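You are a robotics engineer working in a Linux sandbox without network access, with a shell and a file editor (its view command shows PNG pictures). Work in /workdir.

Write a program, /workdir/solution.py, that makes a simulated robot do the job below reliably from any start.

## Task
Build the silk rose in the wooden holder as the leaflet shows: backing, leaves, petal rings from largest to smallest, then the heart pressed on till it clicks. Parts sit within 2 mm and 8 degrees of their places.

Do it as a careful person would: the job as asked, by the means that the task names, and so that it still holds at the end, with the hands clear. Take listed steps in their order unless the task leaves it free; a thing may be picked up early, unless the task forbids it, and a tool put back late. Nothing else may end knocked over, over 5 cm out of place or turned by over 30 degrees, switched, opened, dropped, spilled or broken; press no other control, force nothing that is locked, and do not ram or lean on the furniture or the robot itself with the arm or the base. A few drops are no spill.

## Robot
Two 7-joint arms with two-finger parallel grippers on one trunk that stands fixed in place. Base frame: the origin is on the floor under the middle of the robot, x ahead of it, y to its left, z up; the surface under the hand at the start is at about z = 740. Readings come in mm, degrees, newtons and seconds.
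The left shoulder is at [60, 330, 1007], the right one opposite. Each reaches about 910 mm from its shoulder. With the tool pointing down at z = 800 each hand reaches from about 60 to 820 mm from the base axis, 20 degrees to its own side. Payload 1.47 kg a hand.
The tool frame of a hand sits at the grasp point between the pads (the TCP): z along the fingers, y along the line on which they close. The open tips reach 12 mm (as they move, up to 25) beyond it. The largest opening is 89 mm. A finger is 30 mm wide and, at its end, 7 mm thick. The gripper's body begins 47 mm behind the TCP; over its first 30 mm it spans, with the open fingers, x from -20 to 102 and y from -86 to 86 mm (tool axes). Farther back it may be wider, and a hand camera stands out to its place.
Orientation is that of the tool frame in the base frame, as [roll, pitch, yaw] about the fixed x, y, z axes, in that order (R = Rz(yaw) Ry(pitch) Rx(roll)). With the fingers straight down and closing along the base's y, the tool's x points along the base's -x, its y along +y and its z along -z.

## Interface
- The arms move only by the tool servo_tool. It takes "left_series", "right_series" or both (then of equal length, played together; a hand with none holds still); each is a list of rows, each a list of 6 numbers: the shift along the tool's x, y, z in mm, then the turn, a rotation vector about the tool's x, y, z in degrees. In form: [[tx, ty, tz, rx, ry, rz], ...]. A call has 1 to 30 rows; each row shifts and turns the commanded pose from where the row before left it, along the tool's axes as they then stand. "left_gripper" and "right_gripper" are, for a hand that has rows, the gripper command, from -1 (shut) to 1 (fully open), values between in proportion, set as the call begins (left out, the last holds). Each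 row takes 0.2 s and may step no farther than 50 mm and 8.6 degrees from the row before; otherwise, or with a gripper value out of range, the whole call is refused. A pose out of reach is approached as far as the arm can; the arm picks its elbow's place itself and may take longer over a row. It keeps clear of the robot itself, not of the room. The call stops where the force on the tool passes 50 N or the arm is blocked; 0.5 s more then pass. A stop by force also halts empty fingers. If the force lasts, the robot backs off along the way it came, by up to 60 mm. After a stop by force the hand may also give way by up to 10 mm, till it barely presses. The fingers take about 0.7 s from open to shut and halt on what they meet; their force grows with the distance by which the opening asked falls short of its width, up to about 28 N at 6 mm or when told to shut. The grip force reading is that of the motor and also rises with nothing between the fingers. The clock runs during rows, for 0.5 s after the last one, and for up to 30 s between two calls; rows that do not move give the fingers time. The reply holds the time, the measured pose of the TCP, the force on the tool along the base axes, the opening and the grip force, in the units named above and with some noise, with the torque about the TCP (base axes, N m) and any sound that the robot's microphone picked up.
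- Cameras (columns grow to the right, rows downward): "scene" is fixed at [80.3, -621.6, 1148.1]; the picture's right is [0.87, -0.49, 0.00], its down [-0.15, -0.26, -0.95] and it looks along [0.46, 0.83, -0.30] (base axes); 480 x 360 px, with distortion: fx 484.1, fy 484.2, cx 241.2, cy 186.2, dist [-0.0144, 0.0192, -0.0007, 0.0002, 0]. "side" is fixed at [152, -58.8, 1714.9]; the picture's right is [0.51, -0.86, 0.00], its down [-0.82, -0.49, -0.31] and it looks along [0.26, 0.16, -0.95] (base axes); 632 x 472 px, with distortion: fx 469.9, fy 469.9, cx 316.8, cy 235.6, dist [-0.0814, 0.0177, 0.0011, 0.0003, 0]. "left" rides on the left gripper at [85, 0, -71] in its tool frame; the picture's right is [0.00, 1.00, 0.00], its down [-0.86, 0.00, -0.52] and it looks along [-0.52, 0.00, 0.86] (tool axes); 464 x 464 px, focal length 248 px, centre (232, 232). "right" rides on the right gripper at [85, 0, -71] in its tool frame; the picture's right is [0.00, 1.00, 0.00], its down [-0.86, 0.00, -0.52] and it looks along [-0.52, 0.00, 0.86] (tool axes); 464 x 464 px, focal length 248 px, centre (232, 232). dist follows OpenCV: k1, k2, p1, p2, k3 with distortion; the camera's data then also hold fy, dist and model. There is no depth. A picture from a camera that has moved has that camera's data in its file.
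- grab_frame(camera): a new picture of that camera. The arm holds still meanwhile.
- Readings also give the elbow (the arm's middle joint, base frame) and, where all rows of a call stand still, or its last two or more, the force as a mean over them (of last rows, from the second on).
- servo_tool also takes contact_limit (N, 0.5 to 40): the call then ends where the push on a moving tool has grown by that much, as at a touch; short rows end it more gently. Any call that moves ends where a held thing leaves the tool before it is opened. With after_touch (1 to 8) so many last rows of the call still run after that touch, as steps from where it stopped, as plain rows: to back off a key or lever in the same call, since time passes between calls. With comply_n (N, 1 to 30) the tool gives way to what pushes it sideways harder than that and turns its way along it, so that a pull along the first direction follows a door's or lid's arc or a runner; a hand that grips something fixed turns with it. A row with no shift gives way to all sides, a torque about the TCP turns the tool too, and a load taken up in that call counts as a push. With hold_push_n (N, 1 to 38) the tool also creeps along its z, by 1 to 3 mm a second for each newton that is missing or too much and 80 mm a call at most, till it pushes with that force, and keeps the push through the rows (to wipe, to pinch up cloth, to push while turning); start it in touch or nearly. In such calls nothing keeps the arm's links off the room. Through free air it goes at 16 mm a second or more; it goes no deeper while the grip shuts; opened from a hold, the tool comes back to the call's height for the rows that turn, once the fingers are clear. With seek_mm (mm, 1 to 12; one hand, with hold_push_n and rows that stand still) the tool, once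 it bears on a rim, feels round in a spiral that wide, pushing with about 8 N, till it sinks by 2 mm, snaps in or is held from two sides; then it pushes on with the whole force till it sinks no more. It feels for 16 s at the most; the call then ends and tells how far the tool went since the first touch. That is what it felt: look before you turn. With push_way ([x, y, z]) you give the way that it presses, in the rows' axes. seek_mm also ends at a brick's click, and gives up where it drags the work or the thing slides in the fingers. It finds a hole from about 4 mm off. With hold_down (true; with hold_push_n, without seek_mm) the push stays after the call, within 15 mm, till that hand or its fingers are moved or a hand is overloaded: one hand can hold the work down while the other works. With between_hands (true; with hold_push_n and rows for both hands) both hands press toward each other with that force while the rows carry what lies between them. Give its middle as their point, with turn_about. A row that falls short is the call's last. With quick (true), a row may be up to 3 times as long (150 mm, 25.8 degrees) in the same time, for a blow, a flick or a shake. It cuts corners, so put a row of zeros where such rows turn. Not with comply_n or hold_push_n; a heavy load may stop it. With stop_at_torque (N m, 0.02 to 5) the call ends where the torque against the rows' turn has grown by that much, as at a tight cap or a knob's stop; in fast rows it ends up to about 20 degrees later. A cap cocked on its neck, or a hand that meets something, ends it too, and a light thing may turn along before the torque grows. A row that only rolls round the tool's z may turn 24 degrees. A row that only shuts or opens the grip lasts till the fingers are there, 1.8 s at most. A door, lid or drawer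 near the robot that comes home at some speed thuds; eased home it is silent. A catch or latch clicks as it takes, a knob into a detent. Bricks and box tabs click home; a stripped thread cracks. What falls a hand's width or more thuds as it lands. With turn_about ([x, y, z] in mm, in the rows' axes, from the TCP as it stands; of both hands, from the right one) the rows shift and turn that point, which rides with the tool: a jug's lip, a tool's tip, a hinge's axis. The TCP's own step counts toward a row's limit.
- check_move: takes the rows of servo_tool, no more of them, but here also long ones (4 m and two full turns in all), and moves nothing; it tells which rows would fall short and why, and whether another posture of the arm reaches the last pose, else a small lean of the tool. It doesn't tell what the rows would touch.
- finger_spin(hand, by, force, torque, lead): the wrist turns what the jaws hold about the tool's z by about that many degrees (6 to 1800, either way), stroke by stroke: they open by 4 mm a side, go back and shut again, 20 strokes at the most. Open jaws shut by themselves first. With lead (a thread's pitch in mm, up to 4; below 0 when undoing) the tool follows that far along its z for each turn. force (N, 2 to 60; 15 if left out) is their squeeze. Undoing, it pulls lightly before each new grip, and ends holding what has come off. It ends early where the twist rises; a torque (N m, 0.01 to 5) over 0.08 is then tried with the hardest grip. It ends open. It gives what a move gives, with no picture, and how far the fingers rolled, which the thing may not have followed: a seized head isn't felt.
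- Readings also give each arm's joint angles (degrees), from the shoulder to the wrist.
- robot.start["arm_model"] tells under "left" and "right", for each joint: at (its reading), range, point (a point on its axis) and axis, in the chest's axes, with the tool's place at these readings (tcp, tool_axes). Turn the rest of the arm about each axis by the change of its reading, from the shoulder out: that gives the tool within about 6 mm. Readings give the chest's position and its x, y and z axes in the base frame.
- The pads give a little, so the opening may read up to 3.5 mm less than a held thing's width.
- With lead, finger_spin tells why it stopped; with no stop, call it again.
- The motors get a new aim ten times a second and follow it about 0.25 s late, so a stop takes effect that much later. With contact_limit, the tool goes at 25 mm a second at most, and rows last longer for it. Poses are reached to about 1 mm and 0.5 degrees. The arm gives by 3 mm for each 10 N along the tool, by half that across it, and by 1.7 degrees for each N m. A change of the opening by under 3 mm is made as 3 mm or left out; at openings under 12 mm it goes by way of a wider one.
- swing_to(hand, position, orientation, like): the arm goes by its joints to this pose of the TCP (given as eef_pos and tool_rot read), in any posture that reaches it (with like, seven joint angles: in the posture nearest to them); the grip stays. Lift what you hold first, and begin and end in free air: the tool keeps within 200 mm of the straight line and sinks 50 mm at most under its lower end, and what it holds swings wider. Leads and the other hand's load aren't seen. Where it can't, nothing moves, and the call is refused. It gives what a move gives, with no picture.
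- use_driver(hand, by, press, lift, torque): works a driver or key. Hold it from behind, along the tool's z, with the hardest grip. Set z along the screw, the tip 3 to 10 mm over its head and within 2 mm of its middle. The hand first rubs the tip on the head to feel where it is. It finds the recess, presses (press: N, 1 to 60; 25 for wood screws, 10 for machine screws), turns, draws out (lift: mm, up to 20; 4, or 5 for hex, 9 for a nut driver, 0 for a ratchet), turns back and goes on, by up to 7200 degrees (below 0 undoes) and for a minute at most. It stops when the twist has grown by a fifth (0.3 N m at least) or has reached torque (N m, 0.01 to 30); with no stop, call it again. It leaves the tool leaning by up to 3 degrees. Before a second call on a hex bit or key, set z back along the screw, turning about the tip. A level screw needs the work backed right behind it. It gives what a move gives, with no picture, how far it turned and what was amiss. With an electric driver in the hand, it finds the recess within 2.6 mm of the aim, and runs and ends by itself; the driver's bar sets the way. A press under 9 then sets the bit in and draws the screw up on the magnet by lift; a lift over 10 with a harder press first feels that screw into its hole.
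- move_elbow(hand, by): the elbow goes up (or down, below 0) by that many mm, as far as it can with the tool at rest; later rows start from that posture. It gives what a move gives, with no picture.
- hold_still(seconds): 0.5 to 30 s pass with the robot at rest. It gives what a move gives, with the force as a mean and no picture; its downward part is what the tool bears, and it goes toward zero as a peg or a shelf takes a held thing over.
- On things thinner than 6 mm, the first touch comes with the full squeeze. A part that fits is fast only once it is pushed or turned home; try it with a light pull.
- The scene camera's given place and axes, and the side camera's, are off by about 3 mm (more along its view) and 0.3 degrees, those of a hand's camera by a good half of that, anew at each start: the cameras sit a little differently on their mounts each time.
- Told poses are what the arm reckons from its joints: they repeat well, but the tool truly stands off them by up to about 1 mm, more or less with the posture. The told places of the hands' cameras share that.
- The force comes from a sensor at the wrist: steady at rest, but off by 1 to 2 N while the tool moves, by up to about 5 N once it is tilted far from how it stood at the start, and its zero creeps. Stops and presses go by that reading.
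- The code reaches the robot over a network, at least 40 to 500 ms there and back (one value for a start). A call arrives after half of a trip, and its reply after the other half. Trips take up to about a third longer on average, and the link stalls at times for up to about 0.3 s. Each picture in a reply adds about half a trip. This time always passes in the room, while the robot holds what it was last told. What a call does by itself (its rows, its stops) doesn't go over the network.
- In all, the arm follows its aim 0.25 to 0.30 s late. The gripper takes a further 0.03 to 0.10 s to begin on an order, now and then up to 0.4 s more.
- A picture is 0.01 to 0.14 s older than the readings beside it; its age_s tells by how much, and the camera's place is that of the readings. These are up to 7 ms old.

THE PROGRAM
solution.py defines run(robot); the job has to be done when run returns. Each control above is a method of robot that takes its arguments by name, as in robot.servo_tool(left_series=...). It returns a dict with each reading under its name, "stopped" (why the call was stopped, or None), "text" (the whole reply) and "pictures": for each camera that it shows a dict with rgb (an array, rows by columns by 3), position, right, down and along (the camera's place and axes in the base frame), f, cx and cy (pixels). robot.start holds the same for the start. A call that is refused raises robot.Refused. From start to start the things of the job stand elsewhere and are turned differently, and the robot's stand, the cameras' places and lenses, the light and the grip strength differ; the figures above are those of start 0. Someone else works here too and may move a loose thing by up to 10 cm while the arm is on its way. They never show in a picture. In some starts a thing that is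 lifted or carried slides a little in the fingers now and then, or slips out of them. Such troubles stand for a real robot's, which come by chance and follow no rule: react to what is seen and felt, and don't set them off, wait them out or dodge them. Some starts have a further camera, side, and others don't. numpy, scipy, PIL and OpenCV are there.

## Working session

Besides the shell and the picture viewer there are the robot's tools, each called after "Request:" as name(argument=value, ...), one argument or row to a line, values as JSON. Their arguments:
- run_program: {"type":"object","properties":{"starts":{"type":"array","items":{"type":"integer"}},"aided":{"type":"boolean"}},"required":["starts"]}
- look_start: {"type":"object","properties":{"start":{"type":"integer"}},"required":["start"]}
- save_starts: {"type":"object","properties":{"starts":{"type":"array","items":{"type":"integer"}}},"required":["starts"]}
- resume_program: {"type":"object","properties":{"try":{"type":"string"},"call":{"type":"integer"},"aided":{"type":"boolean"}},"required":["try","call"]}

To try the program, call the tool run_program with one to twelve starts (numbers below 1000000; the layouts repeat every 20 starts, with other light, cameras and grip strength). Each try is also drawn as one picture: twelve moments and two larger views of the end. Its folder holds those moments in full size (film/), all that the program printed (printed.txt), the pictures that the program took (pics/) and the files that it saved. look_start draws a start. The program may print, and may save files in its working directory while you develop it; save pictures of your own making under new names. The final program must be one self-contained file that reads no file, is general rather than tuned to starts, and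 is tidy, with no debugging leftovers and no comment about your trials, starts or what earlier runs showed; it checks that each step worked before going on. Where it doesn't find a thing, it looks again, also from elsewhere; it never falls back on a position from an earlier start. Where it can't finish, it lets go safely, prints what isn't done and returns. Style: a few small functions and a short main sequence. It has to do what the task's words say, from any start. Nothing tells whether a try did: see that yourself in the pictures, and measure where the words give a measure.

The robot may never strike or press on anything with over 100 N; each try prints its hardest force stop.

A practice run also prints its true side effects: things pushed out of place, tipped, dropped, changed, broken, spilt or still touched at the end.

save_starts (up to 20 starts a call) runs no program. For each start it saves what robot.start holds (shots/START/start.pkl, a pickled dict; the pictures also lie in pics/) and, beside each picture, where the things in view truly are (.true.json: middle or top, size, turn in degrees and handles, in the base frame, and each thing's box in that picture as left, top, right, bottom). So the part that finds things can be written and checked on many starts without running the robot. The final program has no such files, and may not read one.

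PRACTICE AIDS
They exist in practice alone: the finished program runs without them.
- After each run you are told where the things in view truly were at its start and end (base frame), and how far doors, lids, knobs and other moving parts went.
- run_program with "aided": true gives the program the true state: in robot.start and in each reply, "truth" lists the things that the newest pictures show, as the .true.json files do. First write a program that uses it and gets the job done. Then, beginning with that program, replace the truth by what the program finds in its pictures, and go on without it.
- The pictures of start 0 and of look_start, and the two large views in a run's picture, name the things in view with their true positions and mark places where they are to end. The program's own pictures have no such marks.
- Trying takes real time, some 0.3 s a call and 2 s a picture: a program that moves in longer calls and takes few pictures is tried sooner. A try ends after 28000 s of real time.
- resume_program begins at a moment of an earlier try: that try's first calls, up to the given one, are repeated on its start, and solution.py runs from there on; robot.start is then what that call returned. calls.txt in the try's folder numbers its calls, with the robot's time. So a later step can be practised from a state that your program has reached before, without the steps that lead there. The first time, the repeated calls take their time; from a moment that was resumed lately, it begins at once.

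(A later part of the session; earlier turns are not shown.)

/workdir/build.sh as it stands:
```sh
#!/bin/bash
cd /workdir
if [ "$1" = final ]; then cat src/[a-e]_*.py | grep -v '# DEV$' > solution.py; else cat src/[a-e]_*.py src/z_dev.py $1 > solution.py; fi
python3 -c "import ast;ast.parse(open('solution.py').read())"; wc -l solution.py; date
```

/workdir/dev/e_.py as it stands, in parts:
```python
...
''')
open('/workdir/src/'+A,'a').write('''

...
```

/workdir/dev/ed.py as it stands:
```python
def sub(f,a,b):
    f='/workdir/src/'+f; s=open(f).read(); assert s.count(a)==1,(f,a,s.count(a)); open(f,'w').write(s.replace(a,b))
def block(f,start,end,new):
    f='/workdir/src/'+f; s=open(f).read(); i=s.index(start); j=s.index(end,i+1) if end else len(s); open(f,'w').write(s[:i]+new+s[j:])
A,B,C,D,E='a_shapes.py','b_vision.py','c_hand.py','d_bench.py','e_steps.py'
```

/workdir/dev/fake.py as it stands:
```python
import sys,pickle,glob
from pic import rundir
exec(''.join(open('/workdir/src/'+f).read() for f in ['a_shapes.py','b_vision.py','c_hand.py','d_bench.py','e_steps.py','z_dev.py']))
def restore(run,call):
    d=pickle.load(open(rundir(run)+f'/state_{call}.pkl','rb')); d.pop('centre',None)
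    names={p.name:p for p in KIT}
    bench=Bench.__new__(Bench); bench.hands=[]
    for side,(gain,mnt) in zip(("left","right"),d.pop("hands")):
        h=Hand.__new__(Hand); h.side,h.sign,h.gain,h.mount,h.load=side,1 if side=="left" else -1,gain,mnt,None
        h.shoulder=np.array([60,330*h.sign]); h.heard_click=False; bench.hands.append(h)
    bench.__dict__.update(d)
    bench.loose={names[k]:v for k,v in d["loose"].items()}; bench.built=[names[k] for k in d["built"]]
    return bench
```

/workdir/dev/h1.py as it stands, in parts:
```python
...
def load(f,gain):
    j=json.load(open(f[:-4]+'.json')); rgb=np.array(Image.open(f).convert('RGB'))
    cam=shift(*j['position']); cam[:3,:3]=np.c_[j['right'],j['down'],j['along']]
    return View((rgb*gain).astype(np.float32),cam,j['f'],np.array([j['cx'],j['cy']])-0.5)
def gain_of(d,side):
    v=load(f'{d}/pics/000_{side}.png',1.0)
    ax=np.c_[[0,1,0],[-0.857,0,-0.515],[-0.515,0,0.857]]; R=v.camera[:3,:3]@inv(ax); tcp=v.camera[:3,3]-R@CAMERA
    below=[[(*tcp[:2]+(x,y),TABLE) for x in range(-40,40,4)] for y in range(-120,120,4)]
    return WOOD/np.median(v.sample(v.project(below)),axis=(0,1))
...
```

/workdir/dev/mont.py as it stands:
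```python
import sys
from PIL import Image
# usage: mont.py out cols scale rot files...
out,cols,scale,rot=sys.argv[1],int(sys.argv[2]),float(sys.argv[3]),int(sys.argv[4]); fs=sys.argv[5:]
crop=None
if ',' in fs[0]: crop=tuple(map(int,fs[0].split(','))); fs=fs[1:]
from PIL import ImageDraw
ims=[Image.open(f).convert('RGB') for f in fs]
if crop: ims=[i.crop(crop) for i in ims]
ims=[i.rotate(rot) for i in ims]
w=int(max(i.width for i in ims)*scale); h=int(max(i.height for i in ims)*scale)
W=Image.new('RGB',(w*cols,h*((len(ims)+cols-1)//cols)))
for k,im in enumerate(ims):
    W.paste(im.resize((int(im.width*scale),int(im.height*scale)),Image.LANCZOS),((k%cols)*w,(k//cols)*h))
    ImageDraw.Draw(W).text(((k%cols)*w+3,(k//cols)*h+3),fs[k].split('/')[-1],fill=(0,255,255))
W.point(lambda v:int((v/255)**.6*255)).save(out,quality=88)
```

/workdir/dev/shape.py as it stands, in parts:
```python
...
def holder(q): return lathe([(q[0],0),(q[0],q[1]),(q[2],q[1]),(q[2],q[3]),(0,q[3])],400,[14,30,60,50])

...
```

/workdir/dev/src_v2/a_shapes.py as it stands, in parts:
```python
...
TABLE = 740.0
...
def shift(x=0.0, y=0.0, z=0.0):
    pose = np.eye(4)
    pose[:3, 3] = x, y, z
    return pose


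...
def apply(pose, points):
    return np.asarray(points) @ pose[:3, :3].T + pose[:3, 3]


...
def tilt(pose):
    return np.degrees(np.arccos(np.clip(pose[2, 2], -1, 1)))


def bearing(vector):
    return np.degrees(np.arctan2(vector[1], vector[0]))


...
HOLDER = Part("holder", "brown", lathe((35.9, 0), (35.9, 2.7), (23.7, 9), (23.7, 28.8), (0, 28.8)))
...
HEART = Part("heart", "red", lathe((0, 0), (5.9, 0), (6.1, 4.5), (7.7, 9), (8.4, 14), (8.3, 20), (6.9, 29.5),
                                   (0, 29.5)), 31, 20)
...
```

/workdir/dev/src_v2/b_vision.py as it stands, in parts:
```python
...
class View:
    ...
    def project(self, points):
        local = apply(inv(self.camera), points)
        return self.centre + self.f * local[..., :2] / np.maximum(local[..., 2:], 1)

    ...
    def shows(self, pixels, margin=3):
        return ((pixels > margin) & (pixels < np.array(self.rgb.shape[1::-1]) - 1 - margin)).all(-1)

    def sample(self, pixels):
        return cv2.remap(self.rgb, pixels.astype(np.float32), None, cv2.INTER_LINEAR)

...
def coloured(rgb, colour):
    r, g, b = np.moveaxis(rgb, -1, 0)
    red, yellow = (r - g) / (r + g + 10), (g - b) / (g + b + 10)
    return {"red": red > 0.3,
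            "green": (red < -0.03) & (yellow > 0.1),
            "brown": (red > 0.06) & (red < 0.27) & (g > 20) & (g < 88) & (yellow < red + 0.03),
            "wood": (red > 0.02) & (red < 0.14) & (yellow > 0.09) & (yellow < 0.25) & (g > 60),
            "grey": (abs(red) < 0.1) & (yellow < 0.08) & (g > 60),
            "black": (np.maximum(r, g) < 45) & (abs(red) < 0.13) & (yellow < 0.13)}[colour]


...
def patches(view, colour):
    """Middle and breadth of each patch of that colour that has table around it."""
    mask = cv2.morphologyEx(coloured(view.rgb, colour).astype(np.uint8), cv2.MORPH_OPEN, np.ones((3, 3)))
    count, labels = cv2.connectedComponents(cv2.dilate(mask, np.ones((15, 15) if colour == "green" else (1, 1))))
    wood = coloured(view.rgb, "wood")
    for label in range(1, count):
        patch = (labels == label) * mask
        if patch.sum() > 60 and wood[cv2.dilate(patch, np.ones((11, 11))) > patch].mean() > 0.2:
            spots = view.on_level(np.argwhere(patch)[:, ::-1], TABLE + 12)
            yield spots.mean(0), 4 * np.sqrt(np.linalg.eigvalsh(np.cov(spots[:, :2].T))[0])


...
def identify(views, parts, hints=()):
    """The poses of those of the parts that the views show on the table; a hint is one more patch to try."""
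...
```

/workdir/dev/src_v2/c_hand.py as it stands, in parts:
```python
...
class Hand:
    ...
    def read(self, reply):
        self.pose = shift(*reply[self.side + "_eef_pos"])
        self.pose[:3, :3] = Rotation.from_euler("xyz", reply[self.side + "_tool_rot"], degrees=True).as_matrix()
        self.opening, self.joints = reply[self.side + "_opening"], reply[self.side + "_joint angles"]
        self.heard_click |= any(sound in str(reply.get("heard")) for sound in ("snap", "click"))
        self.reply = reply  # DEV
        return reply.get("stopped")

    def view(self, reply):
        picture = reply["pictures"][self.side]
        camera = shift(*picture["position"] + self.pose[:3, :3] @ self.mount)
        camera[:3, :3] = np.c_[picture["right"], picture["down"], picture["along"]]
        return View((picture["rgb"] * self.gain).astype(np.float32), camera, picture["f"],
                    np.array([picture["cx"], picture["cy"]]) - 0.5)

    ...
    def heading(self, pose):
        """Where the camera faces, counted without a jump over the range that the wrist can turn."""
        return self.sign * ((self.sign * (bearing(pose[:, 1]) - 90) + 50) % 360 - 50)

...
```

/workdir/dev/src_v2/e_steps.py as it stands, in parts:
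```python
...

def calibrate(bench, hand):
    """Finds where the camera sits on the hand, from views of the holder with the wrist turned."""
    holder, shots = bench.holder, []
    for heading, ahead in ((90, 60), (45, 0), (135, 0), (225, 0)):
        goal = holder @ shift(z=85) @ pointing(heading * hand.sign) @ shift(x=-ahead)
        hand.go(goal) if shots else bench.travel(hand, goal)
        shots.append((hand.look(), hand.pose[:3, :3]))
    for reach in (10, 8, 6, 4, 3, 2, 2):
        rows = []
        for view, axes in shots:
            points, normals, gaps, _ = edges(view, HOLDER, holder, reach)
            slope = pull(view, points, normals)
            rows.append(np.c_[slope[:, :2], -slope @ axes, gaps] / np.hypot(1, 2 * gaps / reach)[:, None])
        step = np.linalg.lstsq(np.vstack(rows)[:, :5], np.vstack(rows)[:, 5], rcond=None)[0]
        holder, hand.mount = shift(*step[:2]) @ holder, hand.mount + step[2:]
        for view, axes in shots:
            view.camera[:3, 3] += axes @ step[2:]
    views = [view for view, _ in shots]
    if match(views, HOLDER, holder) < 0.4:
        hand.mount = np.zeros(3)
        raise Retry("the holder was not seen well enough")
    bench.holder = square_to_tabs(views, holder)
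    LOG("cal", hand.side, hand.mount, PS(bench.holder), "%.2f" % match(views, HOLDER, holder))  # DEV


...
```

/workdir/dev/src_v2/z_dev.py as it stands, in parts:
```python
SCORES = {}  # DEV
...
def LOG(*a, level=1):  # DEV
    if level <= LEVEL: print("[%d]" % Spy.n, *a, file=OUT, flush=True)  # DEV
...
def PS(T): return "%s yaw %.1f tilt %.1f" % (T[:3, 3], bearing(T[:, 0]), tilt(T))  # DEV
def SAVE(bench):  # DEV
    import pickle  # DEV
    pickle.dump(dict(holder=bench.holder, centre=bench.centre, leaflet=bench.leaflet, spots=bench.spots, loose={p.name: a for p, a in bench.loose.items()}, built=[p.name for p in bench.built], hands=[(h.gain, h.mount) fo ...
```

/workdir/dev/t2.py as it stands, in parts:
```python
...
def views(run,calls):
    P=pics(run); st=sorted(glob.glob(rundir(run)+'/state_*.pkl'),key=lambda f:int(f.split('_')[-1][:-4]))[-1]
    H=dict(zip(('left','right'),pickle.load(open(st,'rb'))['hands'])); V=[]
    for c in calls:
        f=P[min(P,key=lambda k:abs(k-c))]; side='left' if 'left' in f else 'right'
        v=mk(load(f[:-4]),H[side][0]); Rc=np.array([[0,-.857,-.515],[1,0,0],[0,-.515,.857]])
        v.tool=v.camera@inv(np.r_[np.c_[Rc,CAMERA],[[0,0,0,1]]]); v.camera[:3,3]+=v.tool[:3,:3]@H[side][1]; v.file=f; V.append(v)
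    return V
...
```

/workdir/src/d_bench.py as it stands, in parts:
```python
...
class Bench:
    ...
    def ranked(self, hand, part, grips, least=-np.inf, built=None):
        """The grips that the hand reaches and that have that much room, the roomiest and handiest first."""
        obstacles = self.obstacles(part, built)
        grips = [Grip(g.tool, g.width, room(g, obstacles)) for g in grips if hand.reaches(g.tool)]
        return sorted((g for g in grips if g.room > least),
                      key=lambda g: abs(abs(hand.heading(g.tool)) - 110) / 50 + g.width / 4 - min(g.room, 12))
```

View /tmp/m.png

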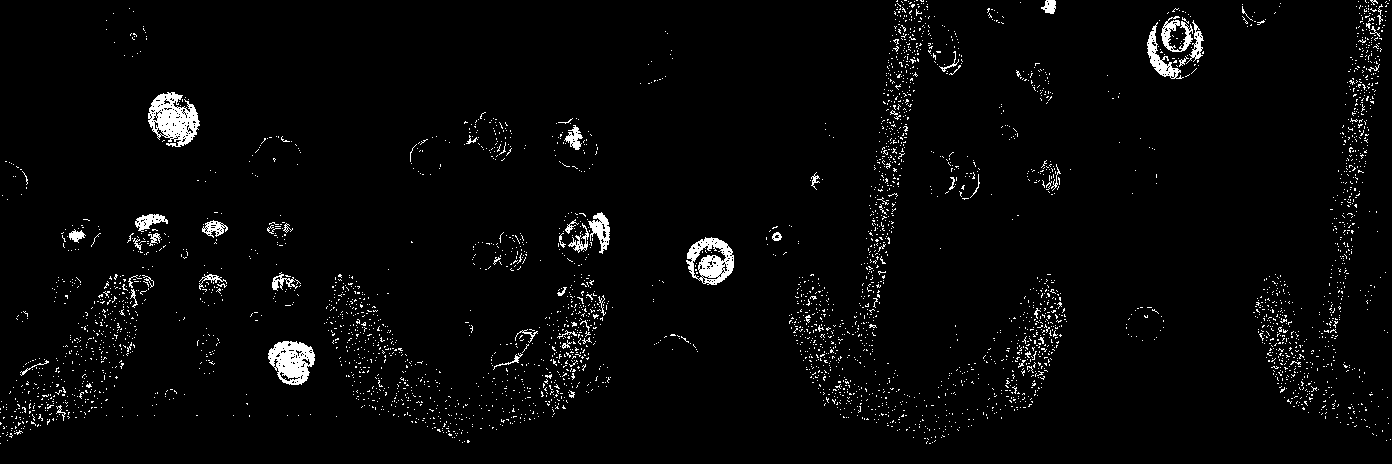

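```bash
cd /workdir/dev && nproc && cat > h2.py <<'EOF'
import sys,re
import fake
from h1 import *
from multiprocessing import Pool
H={0:(517,100),1:(517,0),2:(517,50),3:(417,50),4:(417,0),5:(417,100),6:(417,100),7:(517,100),8:(517,100),9:(467,50),10:(417,-50),11:(517,100),12:(417,-50),13:(517,-50),14:(417,50),15:(517,0),16:(467,100),17:(417,100),18:(467,50),19:(417,0)}
dirs={}
for d in sorted(glob.glob('/workdir/runs/*')):
    if os.path.exists(d+'/pics/000_left.png') and len(glob.glob(d+'/pics/*.png'))>50: dirs[int(d.split('start')[1])]=d
def job(s):
    d=dirs[s]; g={k:gain_of(d,k) for k in ('left','right')}; c=np.array([*H[s%20],752.]); res=[]
    for f in sorted(glob.glob(d+'/pics/*t.png'))[:14]:
        side=f.split('_')[-1][:-4]; v=load(f,g[side])
        inview=v.shows(v.project(apply(shift(*c[:2],TABLE),HOLDER.points[::50]))).all()
        got=identify([v],[HOLDER]); err=norm(got[HOLDER][:2,3]-c[:2]) if got else None
        G=np.median(v.sample(v.project(apply(shift(*c[:2],TABLE),HOLDER.points[::20]))[None])[0,:,1])
        res.append((side,inview,err,G,os.path.basename(f)))
    return s,g,res
if __name__=='__main__':
    R=Pool().map(job,sorted(dirs)); n=m=w=0
    for s,g,res in R:
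        miss=[r[4] for r in res if r[1] and r[2] is None]; wrong=[(r[4],round(r[2])) for r in res if r[2] and r[2]>6]
        n+=sum(r[1] for r in res); m+=len(miss); w+=len(wrong)
        if miss or wrong: print(s,'gain %.2f %.2f'%(g['left'][1],g['right'][1]),'G',[round(np.median([r[3] for r in res if r[1] and r[0]==k] or [0])) for k in ('left','right')],'miss',miss,'wrong',wrong)
    print(len(R),'starts; in view',n,'missed',m,'wrong',w)
    G=[r[3] for s,g,res in R for r in res if r[1]]; print('G',np.percentile(G,[0,1,10,50,90,99,100]))
EOF
time OMP_NUM_THREADS=1 python3 h2.py
```

```text
2
2 gain 0.84 0.89 G [34, 47] miss ['022_left.png', '027_left.png'] wrong []
3 gain 0.94 0.79 G [41, 45] miss ['008_left.png', '010_left.png'] wrong []
9 gain 0.80 0.83 G [36, 39] miss ['021_left.png', '023_left.png', '026_left.png'] wrong []
14 gain 1.28 0.90 G [42, 34] miss ['023_right.png'] wrong []
15 gain 1.15 0.93 G [45, 45] miss ['008_left.png'] wrong []
22 gain 0.88 0.77 G [37, 39] miss ['008_left.png', '013_left.png'] wrong []
25 gain 0.99 0.99 G [44, 53] miss [] wrong [('000_right.png', 7)]
27 gain 0.88 0.91 G [43, 41] miss ['000_right.png'] wrong []
28 gain 0.88 0.79 G [37, 46] miss ['007_left.png'] wrong []
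29 gain 1.24 1.05 G [37, 41] miss ['005_left.png', '008_left.png', '010_left.png', '013_left.png'] wrong []
31 gain 1.10 0.86 G [41, 39] miss ['009_left.png'] wrong []
42 gain 0.81 0.93 G [36, 40] miss ['008_left.png'] wrong []
46 gain 1.13 1.06 G [41, 44] miss ['020_right.png', '023_right.png'] wrong []
49 gain 0.79 0.90 G [31, 48] miss ['006_left.png'] wrong []
51 gain 1.13 1.02 G [40, 45] miss ['006_left.png'] wrong []
52 gain 1.14 1.03 G [48, 46] miss ['027_right.png', '030_right.png'] wrong []
55 gain 0.96 1.09 G [39, 55] miss ['008_left.png'] wrong []
58 gain 0.96 0.91 G [36, 43] miss [] wrong [('000_right.png', 6)]
62 gain 1.15 0.79 G [36, 38] miss ['008_left.png'] wrong []
63 gain 1.04 0.79 G [54, 52] miss ['000_left.png'] wrong []
66 gain 1.23 0.89 G [49, 39] miss ['029_left.png'] wrong []
68 gain 0.77 0.88 G [37, 44] miss ['007_left.png'] wrong []
69 gain 1.10 0.76 G [38, 39] miss ['005_left.png', '008_left.png', '010_left.png', '013_left.png'] wrong []
70 gain 1.30 1.13 G [59, 53] miss ['008_left.png', '010_left.png'] wrong []
101 gain 1.27 1.31 G [46, 51] miss ['025_right.png'] wrong []
109 gain 0.99 0.84 G [37, 46] miss ['008_left.png'] wrong []
113 gain 0.88 1.08 G [43, 42] miss ['000_right.png'] wrong []
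114 gain 1.32 1.21 G [52, 40] miss ['036_left.png'] wrong []
115 gain 1.43 0.91 G [53, 44] miss ['008_left.png'] wrong []
119 gain 1.24 0.80 G [82, 0] miss ['000_left.png', '005_left.png', '008_left.png', '018_left.png', '021_left.png', '031_left.png', '034_left.png'] wrong []
87 starts; in view 1010 missed 48 wrong 2
G [23.5 26.2 31.2 43.8 62.3 77.1 96.2]
real	0m55.483s
user	1m42.674s
sys	0m1.212s
```

```bash
cd /workdir/dev && cat > /tmp/e6.py <<'EOF'
from ed import *
sub(B,'''    mask = cv2.morphologyEx(coloured(view.rgb, colour).astype(np.uint8), cv2.MORPH_OPEN, np.ones((3, 3)))
''','''    mask = cv2.medianBlur(coloured(view.rgb, colour).astype(np.uint8), 3)
    mask = cv2.morphologyEx(mask, cv2.MORPH_OPEN, np.ones((3, 3)))
''')
sub(B,"(g > 20) & (g < 88)","(g > 14) & (g < 110)")
EOF
PYTHONPATH=. python3 /tmp/e6.py; OMP_NUM_THREADS=1 python3 h2.py; sed -n 1,40p t8.py; sed -n 1,30p margins.py
```

```text
25 gain 0.99 0.99 G [44, 53] miss [] wrong [('000_right.png', 7)]
52 gain 1.14 1.03 G [48, 46] miss ['027_right.png', '030_right.png'] wrong []
58 gain 0.96 0.91 G [36, 43] miss [] wrong [('000_right.png', 6)]
68 gain 0.77 0.88 G [37, 44] miss ['007_left.png'] wrong []
87 starts; in view 1010 missed 3 wrong 2
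G [23.5 26.2 31.2 43.8 62.3 77.1 96.2]
from t6 import *
for run in CASES:
    b=last(run); part=[p for p in KIT if p not in b.built][0]; pose=b.loose[part]; hand=b.hand_for(part)
    print(run,part.name,[(round(g.room),round(hand.heading(g.tool))) for g in b.ranked(hand,part,grips_to_right(part,pose),7)] if tilt(pose)>30 else '',end=' ')
    for least, kind, hand in product((2, 0, -3, -6), (grips_from_above, grips_all_round), (hand, b.other(hand))):
        G=b.ranked(hand, part, kind(part, pose), least)
        if G: g=G[0]; print(least,kind.__name__,hand.side,round(g.room),round(g.width),round(hand.heading(g.tool)),round(tilt(g.tool))); break
import re,sys,glob,collections,numpy as np
D=collections.defaultdict(list)
for d in sys.argv[1:]:
    cur=''
    for l in open(d+'/log.txt'):
        t=d.split('/')[-1]+l.split()[0]
        if m:=re.match(r'\[\d+\] ([a-z ]+) \[.*tilt \S+ (\d\.\d\d) moved',l): cur=m[1].split()[0]; D['inspect'].append((float(m[2]),cur,t))
        if m:=re.search(r'held \[.*?tilt (\S+) (\d\.\d\d)',l): D['held'].append((float(m[2]),cur,t)); D['-heldtilt'].append((-float(m[1]),cur,t))
        if m:=re.search(r'post area (\d+)',l): D['post'].append((float(m[1]),cur,t))
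        if m:=re.search(r'rim (\S+)',l): D['rim'].append((float(m[1]),cur,t))
        if m:=re.search(r'grip .* room (\S+)',l): D['room'].append((float(m[1]),cur,t))
        if m:=re.search(r'low (\d\.\d\d)',l): D['survey'].append((float(m[1]),'',t))
        if m:=re.search(r'cal .* (\d\.\d\d)$',l): D['cal'].append((float(m[1]),'',t))
        if m:=re.search(r'holder .* tilt \S+ (\d\.\d\d)',l): D['holder'].append((float(m[1]),'',t))
        if m:=re.search(r'pressed (\d+)',l): D['-press'].append((-float(m[1]),'',t))
        if 'lowered' in l: n+=1; D['-tries'].append((-n,cur,t))
        if 'grip ' in l: n=0
        if 'swing' in l or "missing ['" in l: print(t,l[:150].strip())
for k,v in D.items(): print(k,len(v),*sorted(v)[:4])
```

```bash
cd /workdir/dev && cat > h3.py <<'EOF'
import sys
from h2 import *
def ns(src):
    n={}; exec(''.join(open(f'{src}/'+f).read() for f in ['a_shapes.py','b_vision.py','c_hand.py','d_bench.py','e_steps.py','z_dev.py']),n); n['LEVEL']=0; return n
OLD,NEW=ns('/workdir/dev/src_v2'),ns('/workdir/src')
AX=np.c_[[0,1,0],[-0.857,0,-0.515],[-0.515,0,0.857]]
class FH:
    sign=1
    def __init__(s,views): s.views=list(views); s.mount=np.zeros(3); s.side='x'
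    def go(s,*a): pass
    def look(s):
        v=s.views.pop(0); s.pose=np.eye(4); s.pose[:3,:3]=v.camera[:3,:3]@inv(AX); return v
class FB:
    def travel(s,*a): pass
def conv(N,v,k=1): return N['View'](v.rgb*np.float32(k),v.camera.copy(),v.f,v.centre)
def job3(s):
    d=dirs[s]; g={k:gain_of(d,k) for k in ('left','right')}
    fs=sorted(glob.glob(d+'/pics/*t.png'))[2:70]; V=[load(f,g[f.split('_')[-1][:-4]]) for f in fs]
    i=[abs(v.camera[2,3]-896)<6 for v in V].index(True); line=f'{s}: '
    for j in (i,i+4):
        r=[]
        for N in (OLD,NEW):
            b=FB(); b.holder=shift(*H[s%20],TABLE); h=FH([conv(N,v) for v in V[j:j+4]]); N['calibrate'](b,h); r.append(np.r_[h.mount,b.holder[:2,3],bearing(b.holder[:,0])])
        line+='cal diff %.2f yaw %.1f '%(abs(r[0]-r[1])[:5].max(),r[1][5])
    O=V[i+8:i+12]; line+='wood %s '%[round(np.median(v.rgb[...,1][coloured(v.rgb,'wood')])) for v in O]
    for N,k in ((OLD,1),(NEW,1),(NEW,0.75),(NEW,1.35)):
        f=N['identify']([conv(N,v,k) for v in O],N['KIT']); line+='| %d %.2f '%(len(f),min(N['SCORES'][p] for p in f))
    return line
if __name__=='__main__':
    for l in Pool().imap(job3,[s for s in sorted(dirs) if s>=100]): print(l,flush=True)
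EOF
time OMP_NUM_THREADS=1 timeout 560 python3 h3.py
```

```text
100: cal diff 0.00 yaw 0.5 cal diff 0.00 yaw 0.5 wood [127, 128, 143, 141] | 8 0.66 | 8 0.66 | 8 0.65 | 8 0.65 
101: cal diff 0.00 yaw -0.5 cal diff 0.01 yaw 0.0 wood [166, 146, 162, 156] | 9 0.57 | 9 0.57 | 9 0.57 | 9 0.58 
102: cal diff 0.02 yaw -0.5 cal diff 0.00 yaw 0.0 wood [146, 125, 125, 125] | 9 0.74 | 9 0.74 | 9 0.73 | 9 0.74 
103: cal diff 0.00 yaw 1.0 cal diff 0.00 yaw 1.0 wood [164, 169, 148, 155] | 9 0.81 | 9 0.81 | 9 0.81 | 9 0.81 
104: cal diff 0.00 yaw 1.0 cal diff 0.00 yaw -0.5 wood [150, 149, 136, 129] | 9 0.75 | 9 0.75 | 9 0.75 | 9 0.75 
105: cal diff 0.00 yaw 1.0 cal diff 0.00 yaw -0.5 wood [145, 150, 142, 146] | 9 0.65 | 9 0.65 | 9 0.63 | 9 0.68 
106: cal diff 0.01 yaw -1.5 cal diff 0.00 yaw -1.0 wood [169, 171, 133, 147] | 9 0.67 | 9 0.67 | 9 0.65 | 9 0.67 
107: cal diff 0.04 yaw 1.0 cal diff 0.00 yaw 0.5 wood [138, 136, 130, 127] | 9 0.71 | 9 0.71 | 9 0.72 | 9 0.70 
108: cal diff 0.01 yaw 0.0 cal diff 0.00 yaw 0.5 wood [128, 127, 133, 155] | 9 0.61 | 9 0.61 | 9 0.60 | 9 0.61 
109: cal diff 0.00 yaw 0.0 cal diff 0.00 yaw -0.5 wood [130, 123, 126, 124] | 9 0.51 | 9 0.51 | 9 0.50 | 9 0.51 
110: cal diff 0.00 yaw 0.5 cal diff 0.00 yaw 0.0 wood [133, 133, 137, 144] | 9 0.65 | 9 0.65 | 9 0.65 | 9 0.66 
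111: cal diff 0.01 yaw 0.5 cal diff 0.00 yaw 0.0 wood [129, 128, 118, 125] | 9 0.68 | 9 0.68 | 9 0.68 | 9 0.69 
112: cal diff 0.00 yaw -0.5 cal diff 0.00 yaw -1.0 wood [165, 136, 154, 147] | 9 0.75 | 9 0.75 | 9 0.75 | 9 0.75 
113: cal diff 0.00 yaw 0.5 cal diff 0.00 yaw -0.5 wood [120, 120, 143, 148] | 9 0.81 | 9 0.80 | 9 0.79 | 9 0.70 
114: cal diff 0.00 yaw -0.5 cal diff 0.02 yaw -1.5 wood [163, 158, 146, 149] | 9 0.68 | 9 0.68 | 9 0.68 | 9 0.68 
115: cal diff 0.00 yaw 0.0 cal diff 0.00 yaw 0.0 wood [174, 172, 133, 132] | 9 0.68 | 9 0.68 | 9 0.67 | 9 0.70 
116: cal diff 0.00 yaw 1.0 cal diff 0.00 yaw 0.5 wood [133, 135, 147, 155] | 9 0.71 | 9 0.71 | 9 0.71 | 9 0.71 
117: cal diff 0.00 yaw 0.5 cal diff 0.00 yaw -0.5 wood [170, 167, 142, 138] | 9 0.65 | 9 0.65 | 9 0.65 | 9 0.65 
real	9m20.014s
user	0m0.561s
sys	0m0.099s
```

```bash
cd /workdir/dev && OMP_NUM_THREADS=1 timeout 300 python3 -c "
from h3 import *
print(job3(119))"; cd ..; ./build.sh final; grep -c "LOG\|DEV\|\.reply\|SCORES\|SAVE\|Spy" solution.py; awk 'length>120{print FILENAME": "FNR": "length}' solution.py; cp solution.py dev/final_v3.py; rm -rf dev/src_v3; cp -r src dev/src_v3; diff dev/final_v2.py solution.py
```

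```text
119: cal diff 0.00 yaw -0.5 cal diff 0.00 yaw -0.5 wood [202, 178, 140, 143] | 9 0.66 | 9 0.66 | 9 0.66 | 9 0.67 
1106 solution.py
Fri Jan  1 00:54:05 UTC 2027
0
201c201
<             "brown": (red > 0.06) & (red < 0.27) & (g > 20) & (g < 88) & (yellow < red + 0.03),
---
>             "brown": (red > 0.06) & (red < 0.27) & (g > 14) & (g < 110) & (yellow < red + 0.03),
287c287,288
<     mask = cv2.morphologyEx(coloured(view.rgb, colour).astype(np.uint8), cv2.MORPH_OPEN, np.ones((3, 3)))
---
>     mask = cv2.medianBlur(coloured(view.rgb, colour).astype(np.uint8), 3)
>     mask = cv2.morphologyEx(mask, cv2.MORPH_OPEN, np.ones((3, 3)))
```

Request:
run_program(
  starts=[123,124,125,126,127,128,129,130,131,132],
)

```text
start 123: the program ran to its end; ended at 641 s after 374 calls; force stops 0; side effects: none; picture: runs/052_start123/film.png
truly, at the start (base frame, mm): brooch backing middle [398.0, 341.0, 760.0], turned -104.0 degrees; leaf collar middle [291.0, 359.0, 747.0], turned 167.0 degrees; largest petal ring middle [322.0, -286.0, 750.0], turned 177.0 degrees; large petal ring middle [435.0, 259.0, 752.0], turned 1.0 degrees; medium petal ring middle [346.0, 114.0, 753.0], turned 12.0 degrees; smallish petal ring middle [444.0, 108.0, 754.0], turned 17.0 degrees; small petal ring middle [469.0, 3.0, 754.0], turned 174.0 degrees; smallest petal ring middle [310.0, 24.0, 753.0], turned 25.0 degrees; rose heart middle [458.0, -56.0, 750.0], turned 26.0 degrees; leaflet middle [628.0, 58.0, 873.0], turned -94.0 degrees; large yellow ribbon reel middle [662.0, -400.0, 753.0], turned -70.0 degrees
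truly, at the end (base frame, mm): brooch backing middle [418.0, 50.0, 785.0], turned -103.0 degrees; leaf collar middle [424.0, 64.0, 780.0], turned 152.0 degrees; largest petal ring middle [417.0, 51.0, 785.0], turned -159.0 degrees; large petal ring middle [417.0, 50.0, 791.0], turned -16.0 degrees; medium petal ring middle [417.0, 49.0, 795.0], turned 56.0 degrees; smallish petal ring middle [417.0, 50.0, 799.0], turned 2.0 degrees; small petal ring middle [418.0, 50.0, 802.0], turned -178.0 degrees; smallest petal ring middle [418.0, 50.0, 805.0], turned 33.0 degrees; rose heart middle [418.0, 50.0, 812.0], turned -62.0 degrees; brown stock box middle [662.0, 500.0, 769.0], turned -91.0 degrees; large yellow ribbon reel middle [662.0, -400.0, 753.0], turned -70.0 degrees

start 124: the program ran to its end; ended at 605 s after 341 calls; force stops 0; side effects: none; picture: runs/052_start124/film.png
truly, at the start (base frame, mm): brooch backing middle [372.0, -132.0, 760.0], turned -155.0 degrees; leaf collar middle [343.0, 189.0, 747.0], turned 154.0 degrees; largest petal ring middle [554.0, -301.0, 750.0], turned -102.0 degrees; large petal ring middle [284.0, 23.0, 752.0], turned -160.0 degrees; medium petal ring middle [362.0, -219.0, 753.0], turned 102.0 degrees; smallish petal ring middle [467.0, 314.0, 754.0], turned -162.0 degrees; small petal ring middle [406.0, -326.0, 754.0], turned -142.0 degrees; smallest petal ring middle [305.0, -325.0, 753.0], turned 109.0 degrees; rose heart middle [435.0, -174.0, 750.0], turned -137.0 degrees; leaflet middle [641.0, 0.0, 873.0], turned -90.0 degrees; large yellow ribbon reel middle [662.0, -450.0, 753.0], turned -70.0 degrees
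truly, at the end (base frame, mm): brooch backing middle [417.0, 0.0, 785.0], turned -155.0 degrees; leaf collar middle [425.0, 13.0, 780.0], turned 149.0 degrees; largest petal ring middle [417.0, 1.0, 785.0], turned -166.0 degrees; large petal ring middle [417.0, 0.0, 791.0], turned -166.0 degrees; medium petal ring middle [417.0, -1.0, 795.0], turned 123.0 degrees; smallish petal ring middle [418.0, 0.0, 799.0], turned 178.0 degrees; small petal ring middle [417.0, 0.0, 802.0], turned 178.0 degrees; smallest petal ring middle [417.0, 0.0, 805.0], turned 150.0 degrees; rose heart middle [417.0, 0.0, 812.0], turned 29.0 degrees; brown stock box middle [662.0, 450.0, 769.0], turned -91.0 degrees; large yellow ribbon reel middle [662.0, -450.0, 753.0], turned -70.0 degrees
mount: the large petal ring has moved
mount: the right hand did not arrive: stopped in row 7 (right hand): the held thing left the tool; the commanded pose is now the measured one

start 125: the program ran to its end; ended at 512 s after 284 calls; force stops 0; side effects: none; picture: runs/052_start125/film.png
truly, at the start (base frame, mm): brooch backing middle [470.0, 500.0, 760.0], turned -134.0 degrees; leaf collar middle [364.0, 459.0, 747.0], turned -68.0 degrees; largest petal ring middle [496.0, -163.0, 750.0], turned -18.0 degrees; large petal ring middle [392.0, 194.0, 752.0], turned 131.0 degrees; medium petal ring middle [380.0, -142.0, 753.0], turned -6.0 degrees; smallish petal ring middle [270.0, 247.0, 754.0], turned 169.0 degrees; small petal ring middle [380.0, 36.0, 754.0], turned -101.0 degrees; smallest petal ring middle [266.0, 70.0, 753.0], turned 101.0 degrees; rose heart middle [260.0, 0.0, 750.0], turned -85.0 degrees; leaflet middle [644.0, 133.0, 873.0], turned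 -89.0 degrees; large yellow ribbon reel middle [662.0, -350.0, 753.0], turned -70.0 degrees; brown stock box middle [662.0, 550.0, 769.0], turned -91.0 degrees
truly, at the end (base frame, mm): brooch backing middle [417.0, 100.0, 785.0], turned -112.0 degrees; leaf collar middle [402.0, 99.0, 780.0], turned -90.0 degrees; largest petal ring middle [416.0, 99.0, 785.0], turned -18.0 degrees; large petal ring middle [418.0, 100.0, 791.0], turned 127.0 degrees; medium petal ring middle [417.0, 100.0, 795.0], turned -18.0 degrees; smallish petal ring middle [418.0, 99.0, 799.0], turned -179.0 degrees; small petal ring middle [417.0, 100.0, 802.0], turned -89.0 degrees; smallest petal ring middle [417.0, 100.0, 805.0], turned 144.0 degrees; rose heart middle [417.0, 100.0, 812.0], turned 49.0 degrees; brown stock box middle [662.0, 550.0, 769.0], turned -91.0 degrees; large yellow ribbon reel middle [662.0, -350.0, 753.0], turned -70.0 degrees

start 126: the program ran to its end; ended at 646 s after 337 calls; force stops 0; side effects: none; picture: runs/052_start126/film.png
truly, at the start (base frame, mm): brooch backing middle [447.0, -31.0, 760.0], turned -133.0 degrees; leaf collar middle [290.0, 302.0, 747.0], turned -25.0 degrees; largest petal ring middle [432.0, -137.0, 750.0], turned 138.0 degrees; large petal ring middle [389.0, 154.0, 752.0], turned -16.0 degrees; medium petal ring middle [283.0, 70.0, 753.0], turned 88.0 degrees; smallish petal ring middle [460.0, 288.0, 754.0], turned -145.0 degrees; small petal ring middle [501.0, 173.0, 754.0], turned 76.0 degrees; smallest petal ring middle [260.0, 162.0, 753.0], turned -86.0 degrees; rose heart middle [364.0, 2.0, 750.0], turned 157.0 degrees; leaflet middle [641.0, 96.0, 873.0], turned -90.0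 degrees; large yellow ribbon reel middle [662.0, -350.0, 753.0], turned -70.0 degrees; brown stock box middle [662.0, 550.0, 769.0], turned -91.0 degrees
truly, at the end (base frame, mm): brooch backing middle [417.0, 100.0, 785.0], turned -129.0 degrees; leaf collar middle [402.0, 100.0, 780.0], turned -89.0 degrees; largest petal ring middle [418.0, 100.0, 785.0], turned 125.0 degrees; large petal ring middle [417.0, 100.0, 791.0], turned -18.0 degrees; medium petal ring middle [417.0, 99.0, 795.0], turned 128.0 degrees; smallish petal ring middle [418.0, 99.0, 799.0], turned -177.0 degrees; small petal ring middle [417.0, 99.0, 802.0], turned -177.0 degrees; smallest petal ring middle [417.0, 99.0, 805.0], turned -89.0 degrees; rose heart middle [417.0, 100.0, 812.0], turned 151.0 degrees; brown stock box middle [662.0, 550.0, 769.0], turned -91.0 degrees; large yellow ribbon reel middle [662.0, -350.0, 753.0], turned -70.0 degrees

start 127: the program ran to its end; ended at 613 s after 319 calls; force stops 0; side effects: none; picture: runs/052_start127/film.png
truly, at the start (base frame, mm): brooch backing middle [339.0, 187.0, 760.0], turned -158.0 degrees; leaf collar middle [423.0, 339.0, 747.0], turned -97.0 degrees; largest petal ring middle [406.0, -169.0, 750.0], turned -9.0 degrees; large petal ring middle [446.0, 178.0, 752.0], turned -39.0 degrees; medium petal ring middle [374.0, -13.0, 753.0], turned -9.0 degrees; smallish petal ring middle [503.0, 465.0, 754.0], turned 78.0 degrees; small petal ring middle [512.0, -279.0, 754.0], turned 49.0 degrees; smallest petal ring middle [485.0, -60.0, 753.0], turned -53.0 degrees; rose heart middle [473.0, 86.0, 750.0], turned 168.0 degrees; leaflet middle [695.0, 54.0, 873.0], turned -90.0 degrees
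truly, at the end (base frame, mm): brooch backing middle [518.0, 100.0, 785.0], turned -151.0 degrees; leaf collar middle [503.0, 99.0, 780.0], turned -88.0 degrees; largest petal ring middle [517.0, 100.0, 785.0], turned -18.0 degrees; large petal ring middle [517.0, 100.0, 791.0], turned -89.0 degrees; medium petal ring middle [518.0, 100.0, 795.0], turned -17.0 degrees; smallish petal ring middle [518.0, 99.0, 799.0], turned 93.0 degrees; small petal ring middle [518.0, 99.0, 802.0], turned 3.0 degrees; smallest petal ring middle [517.0, 99.0, 805.0], turned -87.0 degrees; rose heart middle [518.0, 100.0, 812.0], turned -157.0 degrees; brown stock box middle [762.0, 550.0, 769.0], turned -91.0 degrees; large yellow ribbon reel middle [762.0, -350.0, 753.0], turned -70.0 degrees

start 128: the program ran to its end; ended at 728 s after 444 calls; force stops 0; side effects: none; picture: runs/052_start128/film.png
truly, at the start (base frame, mm): brooch backing middle [357.0, 238.0, 760.0], turned -90.0 degrees; leaf collar middle [395.0, 76.0, 747.0], turned 120.0 degrees; largest petal ring middle [488.0, -235.0, 750.0], turned 41.0 degrees; large petal ring middle [523.0, 319.0, 752.0], turned -104.0 degrees; medium petal ring middle [436.0, -117.0, 753.0], turned -103.0 degrees; smallish petal ring middle [619.0, 425.0, 754.0], turned -104.0 degrees; small petal ring middle [568.0, 125.0, 754.0], turned -5.0 degrees; smallest petal ring middle [362.0, -88.0, 753.0], turned 68.0 degrees; rose heart middle [512.0, 220.0, 750.0], turned 44.0 degrees; leaflet middle [720.0, 137.0, 873.0], turned -87.0 degrees
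truly, at the end (base frame, mm): brooch backing middle [516.0, 100.0, 785.0], turned -88.0 degrees; leaf collar middle [524.0, 87.0, 780.0], turned 29.0 degrees; largest petal ring middle [517.0, 99.0, 785.0], turned 52.0 degrees; large petal ring middle [516.0, 100.0, 791.0], turned -90.0 degrees; medium petal ring middle [516.0, 101.0, 795.0], turned -18.0 degrees; smallish petal ring middle [517.0, 101.0, 799.0], turned -92.0 degrees; small petal ring middle [517.0, 100.0, 802.0], turned 0.0 degrees; smallest petal ring middle [517.0, 100.0, 805.0], turned 32.0 degrees; rose heart middle [516.0, 100.0, 812.0], turned -106.0 degrees; brown stock box middle [762.0, 550.0, 769.0], turned -91.0 degrees; large yellow ribbon reel middle [762.0, -350.0, 753.0], turned -70.0 degrees
mount: the leaf collar has moved

start 129: the program ran to its end; ended at 666 s after 359 calls; force stops 0; side effects: none; picture: runs/052_start129/film.png
truly, at the start (base frame, mm): brooch backing middle [379.0, -118.0, 760.0], turned -65.0 degrees; leaf collar middle [418.0, 400.0, 747.0], turned 77.0 degrees; largest petal ring middle [646.0, -256.0, 750.0], turned -80.0 degrees; large petal ring middle [344.0, 1.0, 752.0], turned 83.0 degrees; medium petal ring middle [479.0, -227.0, 753.0], turned 124.0 degrees; smallish petal ring middle [473.0, 272.0, 754.0], turned 8.0 degrees; small petal ring middle [496.0, 147.0, 754.0], turned -157.0 degrees; smallest petal ring middle [378.0, -188.0, 753.0], turned 132.0 degrees; rose heart middle [426.0, 23.0, 750.0], turned 167.0 degrees; large yellow ribbon reel middle [712.0, -400.0, 753.0], turned -70.0 degrees; leaflet middle [666.0, 47.0, 873.0], turned -93.0 degrees
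truly, at the end (base frame, mm): brooch backing middle [467.0, 50.0, 785.0], turned -70.0 degrees; leaf collar middle [474.0, 36.0, 780.0], turned 28.0 degrees; largest petal ring middle [466.0, 49.0, 785.0], turned -21.0 degrees; large petal ring middle [468.0, 50.0, 791.0], turned 124.0 degrees; medium petal ring middle [467.0, 50.0, 795.0], turned 124.0 degrees; smallish petal ring middle [467.0, 50.0, 799.0], turned -1.0 degrees; small petal ring middle [468.0, 50.0, 802.0], turned -91.0 degrees; smallest petal ring middle [467.0, 50.0, 805.0], turned 151.0 degrees; rose heart middle [467.0, 50.0, 812.0], turned 123.0 degrees; brown stock box middle [712.0, 500.0, 769.0], turned -91.0 degrees; large yellow ribbon reel middle [712.0, -400.0, 753.0], turned -70.0 degrees
clear_away: the fingers missed the heart
mount: the largest petal ring has moved

start 130: the program ran to its end; ended at 756 s after 365 calls; force stops 0; side effects: none; picture: runs/052_start130/film.png
truly, at the start (base frame, mm): brooch backing middle [275.0, 276.0, 760.0], turned 20.0 degrees; leaf collar middle [381.0, 157.0, 747.0], turned -93.0 degrees; largest petal ring middle [388.0, -289.0, 750.0], turned -5.0 degrees; large petal ring middle [332.0, -27.0, 752.0], turned 146.0 degrees; medium petal ring middle [305.0, -165.0, 753.0], turned -50.0 degrees; smallish petal ring middle [522.0, 253.0, 754.0], turned 138.0 degrees; small petal ring middle [467.0, -127.0, 754.0], turned -72.0 degrees; smallest petal ring middle [464.0, -201.0, 753.0], turned 15.0 degrees; rose heart middle [454.0, -11.0, 750.0], turned -167.0 degrees; leaflet middle [649.0, -60.0, 873.0], turned -90.0 degrees
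truly, at the end (base frame, mm): brooch backing middle [417.0, -49.0, 785.0], turned 22.0 degrees; leaf collar middle [403.0, -51.0, 780.0], turned -85.0 degrees; largest petal ring middle [417.0, -50.0, 785.0], turned -17.0 degrees; large petal ring middle [418.0, -49.0, 791.0], turned 125.0 degrees; medium petal ring middle [417.0, -49.0, 795.0], turned -16.0 degrees; smallish petal ring middle [417.0, -50.0, 799.0], turned 91.0 degrees; small petal ring middle [417.0, -50.0, 802.0], turned -3.0 degrees; smallest petal ring middle [417.0, -50.0, 805.0], turned 29.0 degrees; rose heart middle [417.0, -49.0, 812.0], turned -147.0 degrees; brown stock box middle [662.0, 400.0, 769.0], turned -91.0 degrees; large yellow ribbon reel middle [662.0, -500.0, 753.0], turned -70.0 degrees
clear_away: the heart has moved
mount: the left hand did not arrive: stopped in row 8 (left hand): the held thing left the tool; the commanded pose is now the measured one

start 131: the program ran to its end; ended at 740 s after 366 calls; force stops 0; side effects: none; picture: runs/052_start131/film.png
truly, at the start (base frame, mm): brooch backing middle [479.0, -98.0, 760.0], turned 151.0 degrees; leaf collar middle [414.0, 379.0, 747.0], turned -124.0 degrees; largest petal ring middle [518.0, -208.0, 750.0], turned 140.0 degrees; large petal ring middle [396.0, 28.0, 752.0], turned -95.0 degrees; medium petal ring middle [386.0, -210.0, 753.0], turned -70.0 degrees; smallish petal ring middle [367.0, 122.0, 754.0], turned -49.0 degrees; small petal ring middle [365.0, 226.0, 754.0], turned 0.0 degrees; smallest petal ring middle [555.0, 169.0, 753.0], turned -67.0 degrees; rose heart middle [566.0, 103.0, 750.0], turned -123.0 degrees; leaflet middle [713.0, 197.0, 873.0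], turned -93.0 degrees
truly, at the end (base frame, mm): brooch backing middle [517.0, 101.0, 785.0], turned 150.0 degrees; leaf collar middle [525.0, 114.0, 780.0], turned 149.0 degrees; largest petal ring middle [518.0, 101.0, 785.0], turned 124.0 degrees; large petal ring middle [517.0, 101.0, 791.0], turned -88.0 degrees; medium petal ring middle [518.0, 101.0, 795.0], turned -88.0 degrees; smallish petal ring middle [518.0, 101.0, 799.0], turned -88.0 degrees; small petal ring middle [517.0, 101.0, 802.0], turned -88.0 degrees; smallest petal ring middle [517.0, 100.0, 805.0], turned -85.0 degrees; rose heart middle [517.0, 101.0, 812.0], turned 139.0 degrees; brown stock box middle [762.0, 550.0, 769.0], turned -91.0 degrees; large yellow ribbon reel middle [762.0, -350.0, 753.0], turned -70.0 degrees
mount: the largest petal ring has moved

start 132: the program ran to its end; ended at 564 s after 348 calls; force stops 0; side effects: none; picture: runs/052_start132/film.png
truly, at the start (base frame, mm): brooch backing middle [489.0, -83.0, 760.0], turned -118.0 degrees; leaf collar middle [372.0, 175.0, 747.0], turned 159.0 degrees; largest petal ring middle [534.0, -340.0, 750.0], turned 128.0 degrees; large petal ring middle [340.0, -34.0, 752.0], turned -117.0 degrees; medium petal ring middle [365.0, -256.0, 753.0], turned 44.0 degrees; smallish petal ring middle [524.0, 265.0, 754.0], turned -41.0 degrees; small petal ring middle [482.0, -170.0, 754.0], turned 150.0 degrees; smallest petal ring middle [238.0, -209.0, 753.0], turned -71.0 degrees; rose heart middle [312.0, -336.0, 750.0], turned -104.0 degrees; large yellow ribbon reel middle [662.0, -500.0, 753.0], turned -70.0 degrees; leaflet middle [640.0, -29.0, 873.0], turned -87.0 degrees
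truly, at the end (base frame, mm): brooch backing middle [417.0, -50.0, 785.0], turned -142.0 degrees; leaf collar middle [424.0, -37.0, 780.0], turned 149.0 degrees; largest petal ring middle [417.0, -50.0, 785.0], turned 123.0 degrees; large petal ring middle [416.0, -50.0, 791.0], turned -91.0 degrees; medium petal ring middle [416.0, -50.0, 795.0], turned 56.0 degrees; smallish petal ring middle [416.0, -50.0, 799.0], turned 1.0 degrees; small petal ring middle [417.0, -50.0, 802.0], turned 91.0 degrees; smallest petal ring middle [416.0, -50.0, 805.0], turned -91.0 degrees; rose heart middle [417.0, -50.0, 812.0], turned 73.0 degrees; brown stock box middle [662.0, 400.0, 769.0], turned -91.0 degrees; large yellow ribbon reel middle [662.0, -500.0, 753.0], turned -70.0 degrees
```

```bash
cd /workdir/dev; for r in ../runs/*_start{9,29,49,69}; do [ -f $r/log.txt ] && echo $r && grep -A4 "clear away heart" $r/log.txt | cut -c1-170; done; python3 - <<'EOF'
import json,glob
fs=sorted(glob.glob('/workdir/runs/052_start129/pics/*t.png'))
for f in fs[12:40]: print(f.split('/')[-1], json.load(open(f[:-4]+'.json'))['position'])
EOF
```

```text
../runs/021_start29
[31] clear away heart 0
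[36] heart [443.2  20.8 748.3] yaw 51.9 tilt 90.0 0.82 moved 1 [([426.0, 23.0, 750.0], 167.0, 92, [739.0, 761.0])]
[42]   grip left head 168 room 0 width 17.8 20.3
[45]   laid [439.7 -42.7 748.5] yaw -27.4 tilt 90.1 head 168 room 17 0.0
[53] backing [ 379.2 -118.3  740.1] yaw 1.5 tilt 0.0 0.88 moved 1 [([379.0, -118.0, 760.0], -65.0, 0, [740.0, 779.0])]
../runs/023_start49
[30] clear away heart 0
[35] heart [442.7  19.3 748.3] yaw 54.0 tilt 90.0 0.87 moved 1 [([426.0, 23.0, 750.0], 167.0, 92, [739.0, 761.0])]
[41]   grip left head 167 room 0 width 17.8 20.4
[44]   laid [440.4 -43.5 748.2] yaw 54.0 tilt 90.0 head 168 room 17 -0.2
[51] backing [ 378.9 -118.6  740. ] yaw -4.0 tilt 0.0 0.89 moved 0 [([379.0, -118.0, 760.0], -65.0, 0, [740.0, 779.0])]
../runs/032_start49
../runs/033_start49
../runs/049_start49
../runs/038_start69
[31] clear away heart 59
[35] heart [396.  -50.8 749.2] yaw -145.9 tilt 90.0 0.88 moved 0 [([394.0, -36.0, 750.0], -155.0, 92, [738.0, 762.0])]
[35]   aside grips_from_above lean 0
[41]   grip right head -82 room 6 width 17.8 20.1
[45] DROP heart [429.4, -65.9, 791.2] 11.9
037_right.png [448.7, -31.0, 1079.1]
041_right.png [447.5, -300.5, 1079.4]
045_left.png [354.5, -19.2, 943.0]
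048_left.png [471.0, -50.4, 944.5]
053_left.png [325.6, -35.9, 830.1]
055_left.png [333.0, -30.5, 806.9]
064_left.png [448.7, 127.6, 1079.3]
067_left.png [449.3, 399.9, 1078.4]
070_right.png [446.2, -31.6, 1081.2]
073_right.png [446.7, -301.4, 1080.1]
077_left.png [360.3, -17.8, 946.0]
080_left.png [473.2, -48.0, 945.6]
088_left.png [354.0, -25.4, 867.3]
090_left.png [353.5, -25.6, 841.7]
101_right.png [307.2, -76.3, 946.5]
103_right.png [422.9, -44.8, 945.7]
109_right.png [422.4, -46.1, 879.9]
111_right.png [423.2, -46.8, 855.9]
116_right.png [468.5, 47.6, 944.6]
129_right.png [467.5, 47.7, 945.6]
132_left.png [477.9, 445.4, 943.4]
135_left.png [446.9, 329.0, 944.6]
138_left.png [419.8, 352.9, 861.2]
140_left.png [420.2, 352.3, 836.3]
145_left.png [475.9, 64.4, 943.7]
155_left.png [468.9, 48.9, 943.8]
158_right.png [574.4, -214.0, 946.4]
161_right.png [722.5, -214.5, 946.3]
```

```bash
cd /workdir/dev && P=../runs/052_start129/pics; python3 mont.py /tmp/m.jpg 3 1.0 0 $P/048_left.png $P/053_left.png $P/055_left.png $P/080_left.png $P/088_left.png $P/090_left.png
sed -i 's/h.heard_click=False;/h.heard_click=False; h.tried=deque(maxlen=3);/' fake.py; ls ../runs/021_start29 | grep state | tr '\n' ' '; OMP_NUM_THREADS=1 python3 - <<'EOF'
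from fake import *
b=restore('21.29',31); pose=b.loose[HEART]; print(PS(pose), bearing(pose[:,2]))
for kind in (grips_from_above,grips_all_round):
    for h in b.hands:
        print(kind.__name__,h.side,[(round(g.room,1).item(),round(g.width),round(h.heading(g.tool)),round(180-tilt(g.tool))) for g in b.ranked(h,HEART,kind(HEART,pose),-3)][:14])
EOF
```

```text
state_0.pkl state_10.pkl state_107.pkl state_132.pkl state_159.pkl state_187.pkl state_20.pkl state_215.pkl state_240.pkl state_269.pkl state_31.pkl state_328.pkl state_47.pkl state_75.pkl [442.2  20.2 748.5] yaw -9.1 tilt 90.0 166.91386332404164
grips_from_above left [(0.7, 18, 167, 0), (-1.4, 18, 167, 0), (0.5, 31, 77, 0), (-1.6, 31, 77, 0)]
grips_from_above right [(0.7, 18, -193, 0), (0.5, 31, -103, 0), (-1.4, 18, -193, 0), (-1.6, 31, -103, 0)]
grips_all_round left [(6.2, 30, 30, 20), (6.2, 30, 210, 20), (5.6, 33, 45, 20), (5.5, 33, 45, 35), (4.2, 26, 195, 20), (0.4, 20, 180, 20), (-1.2, 18, 165, 40), (2.3, 33, 60, 35), (2.3, 33, 60, 20), (-1.5, 21, 150, 40), (-2.1, 18, 165, 20), (0.0, 33, 45, 20), (-1.4, 26, 195, 20), (-0.4, 30, 30, 0)]
grips_all_round right [(7.1, 27, -150, 40), (5.8, 23, -165, 55), (6.2, 30, -150, 20), (4.3, 23, -165, 40), (4.8, 27, -150, 55), (5.6, 33, -135, 20), (5.4, 32, -135, 40), (4.2, 26, -165, 20), (2.7, 33, -120, 40), (0.4, 20, -180, 20), (2.3, 33, -120, 20), (1.0, 33, -120, 55), (0.8, 30, -150, 20), (-0.4, 31, -105, 55)]
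```

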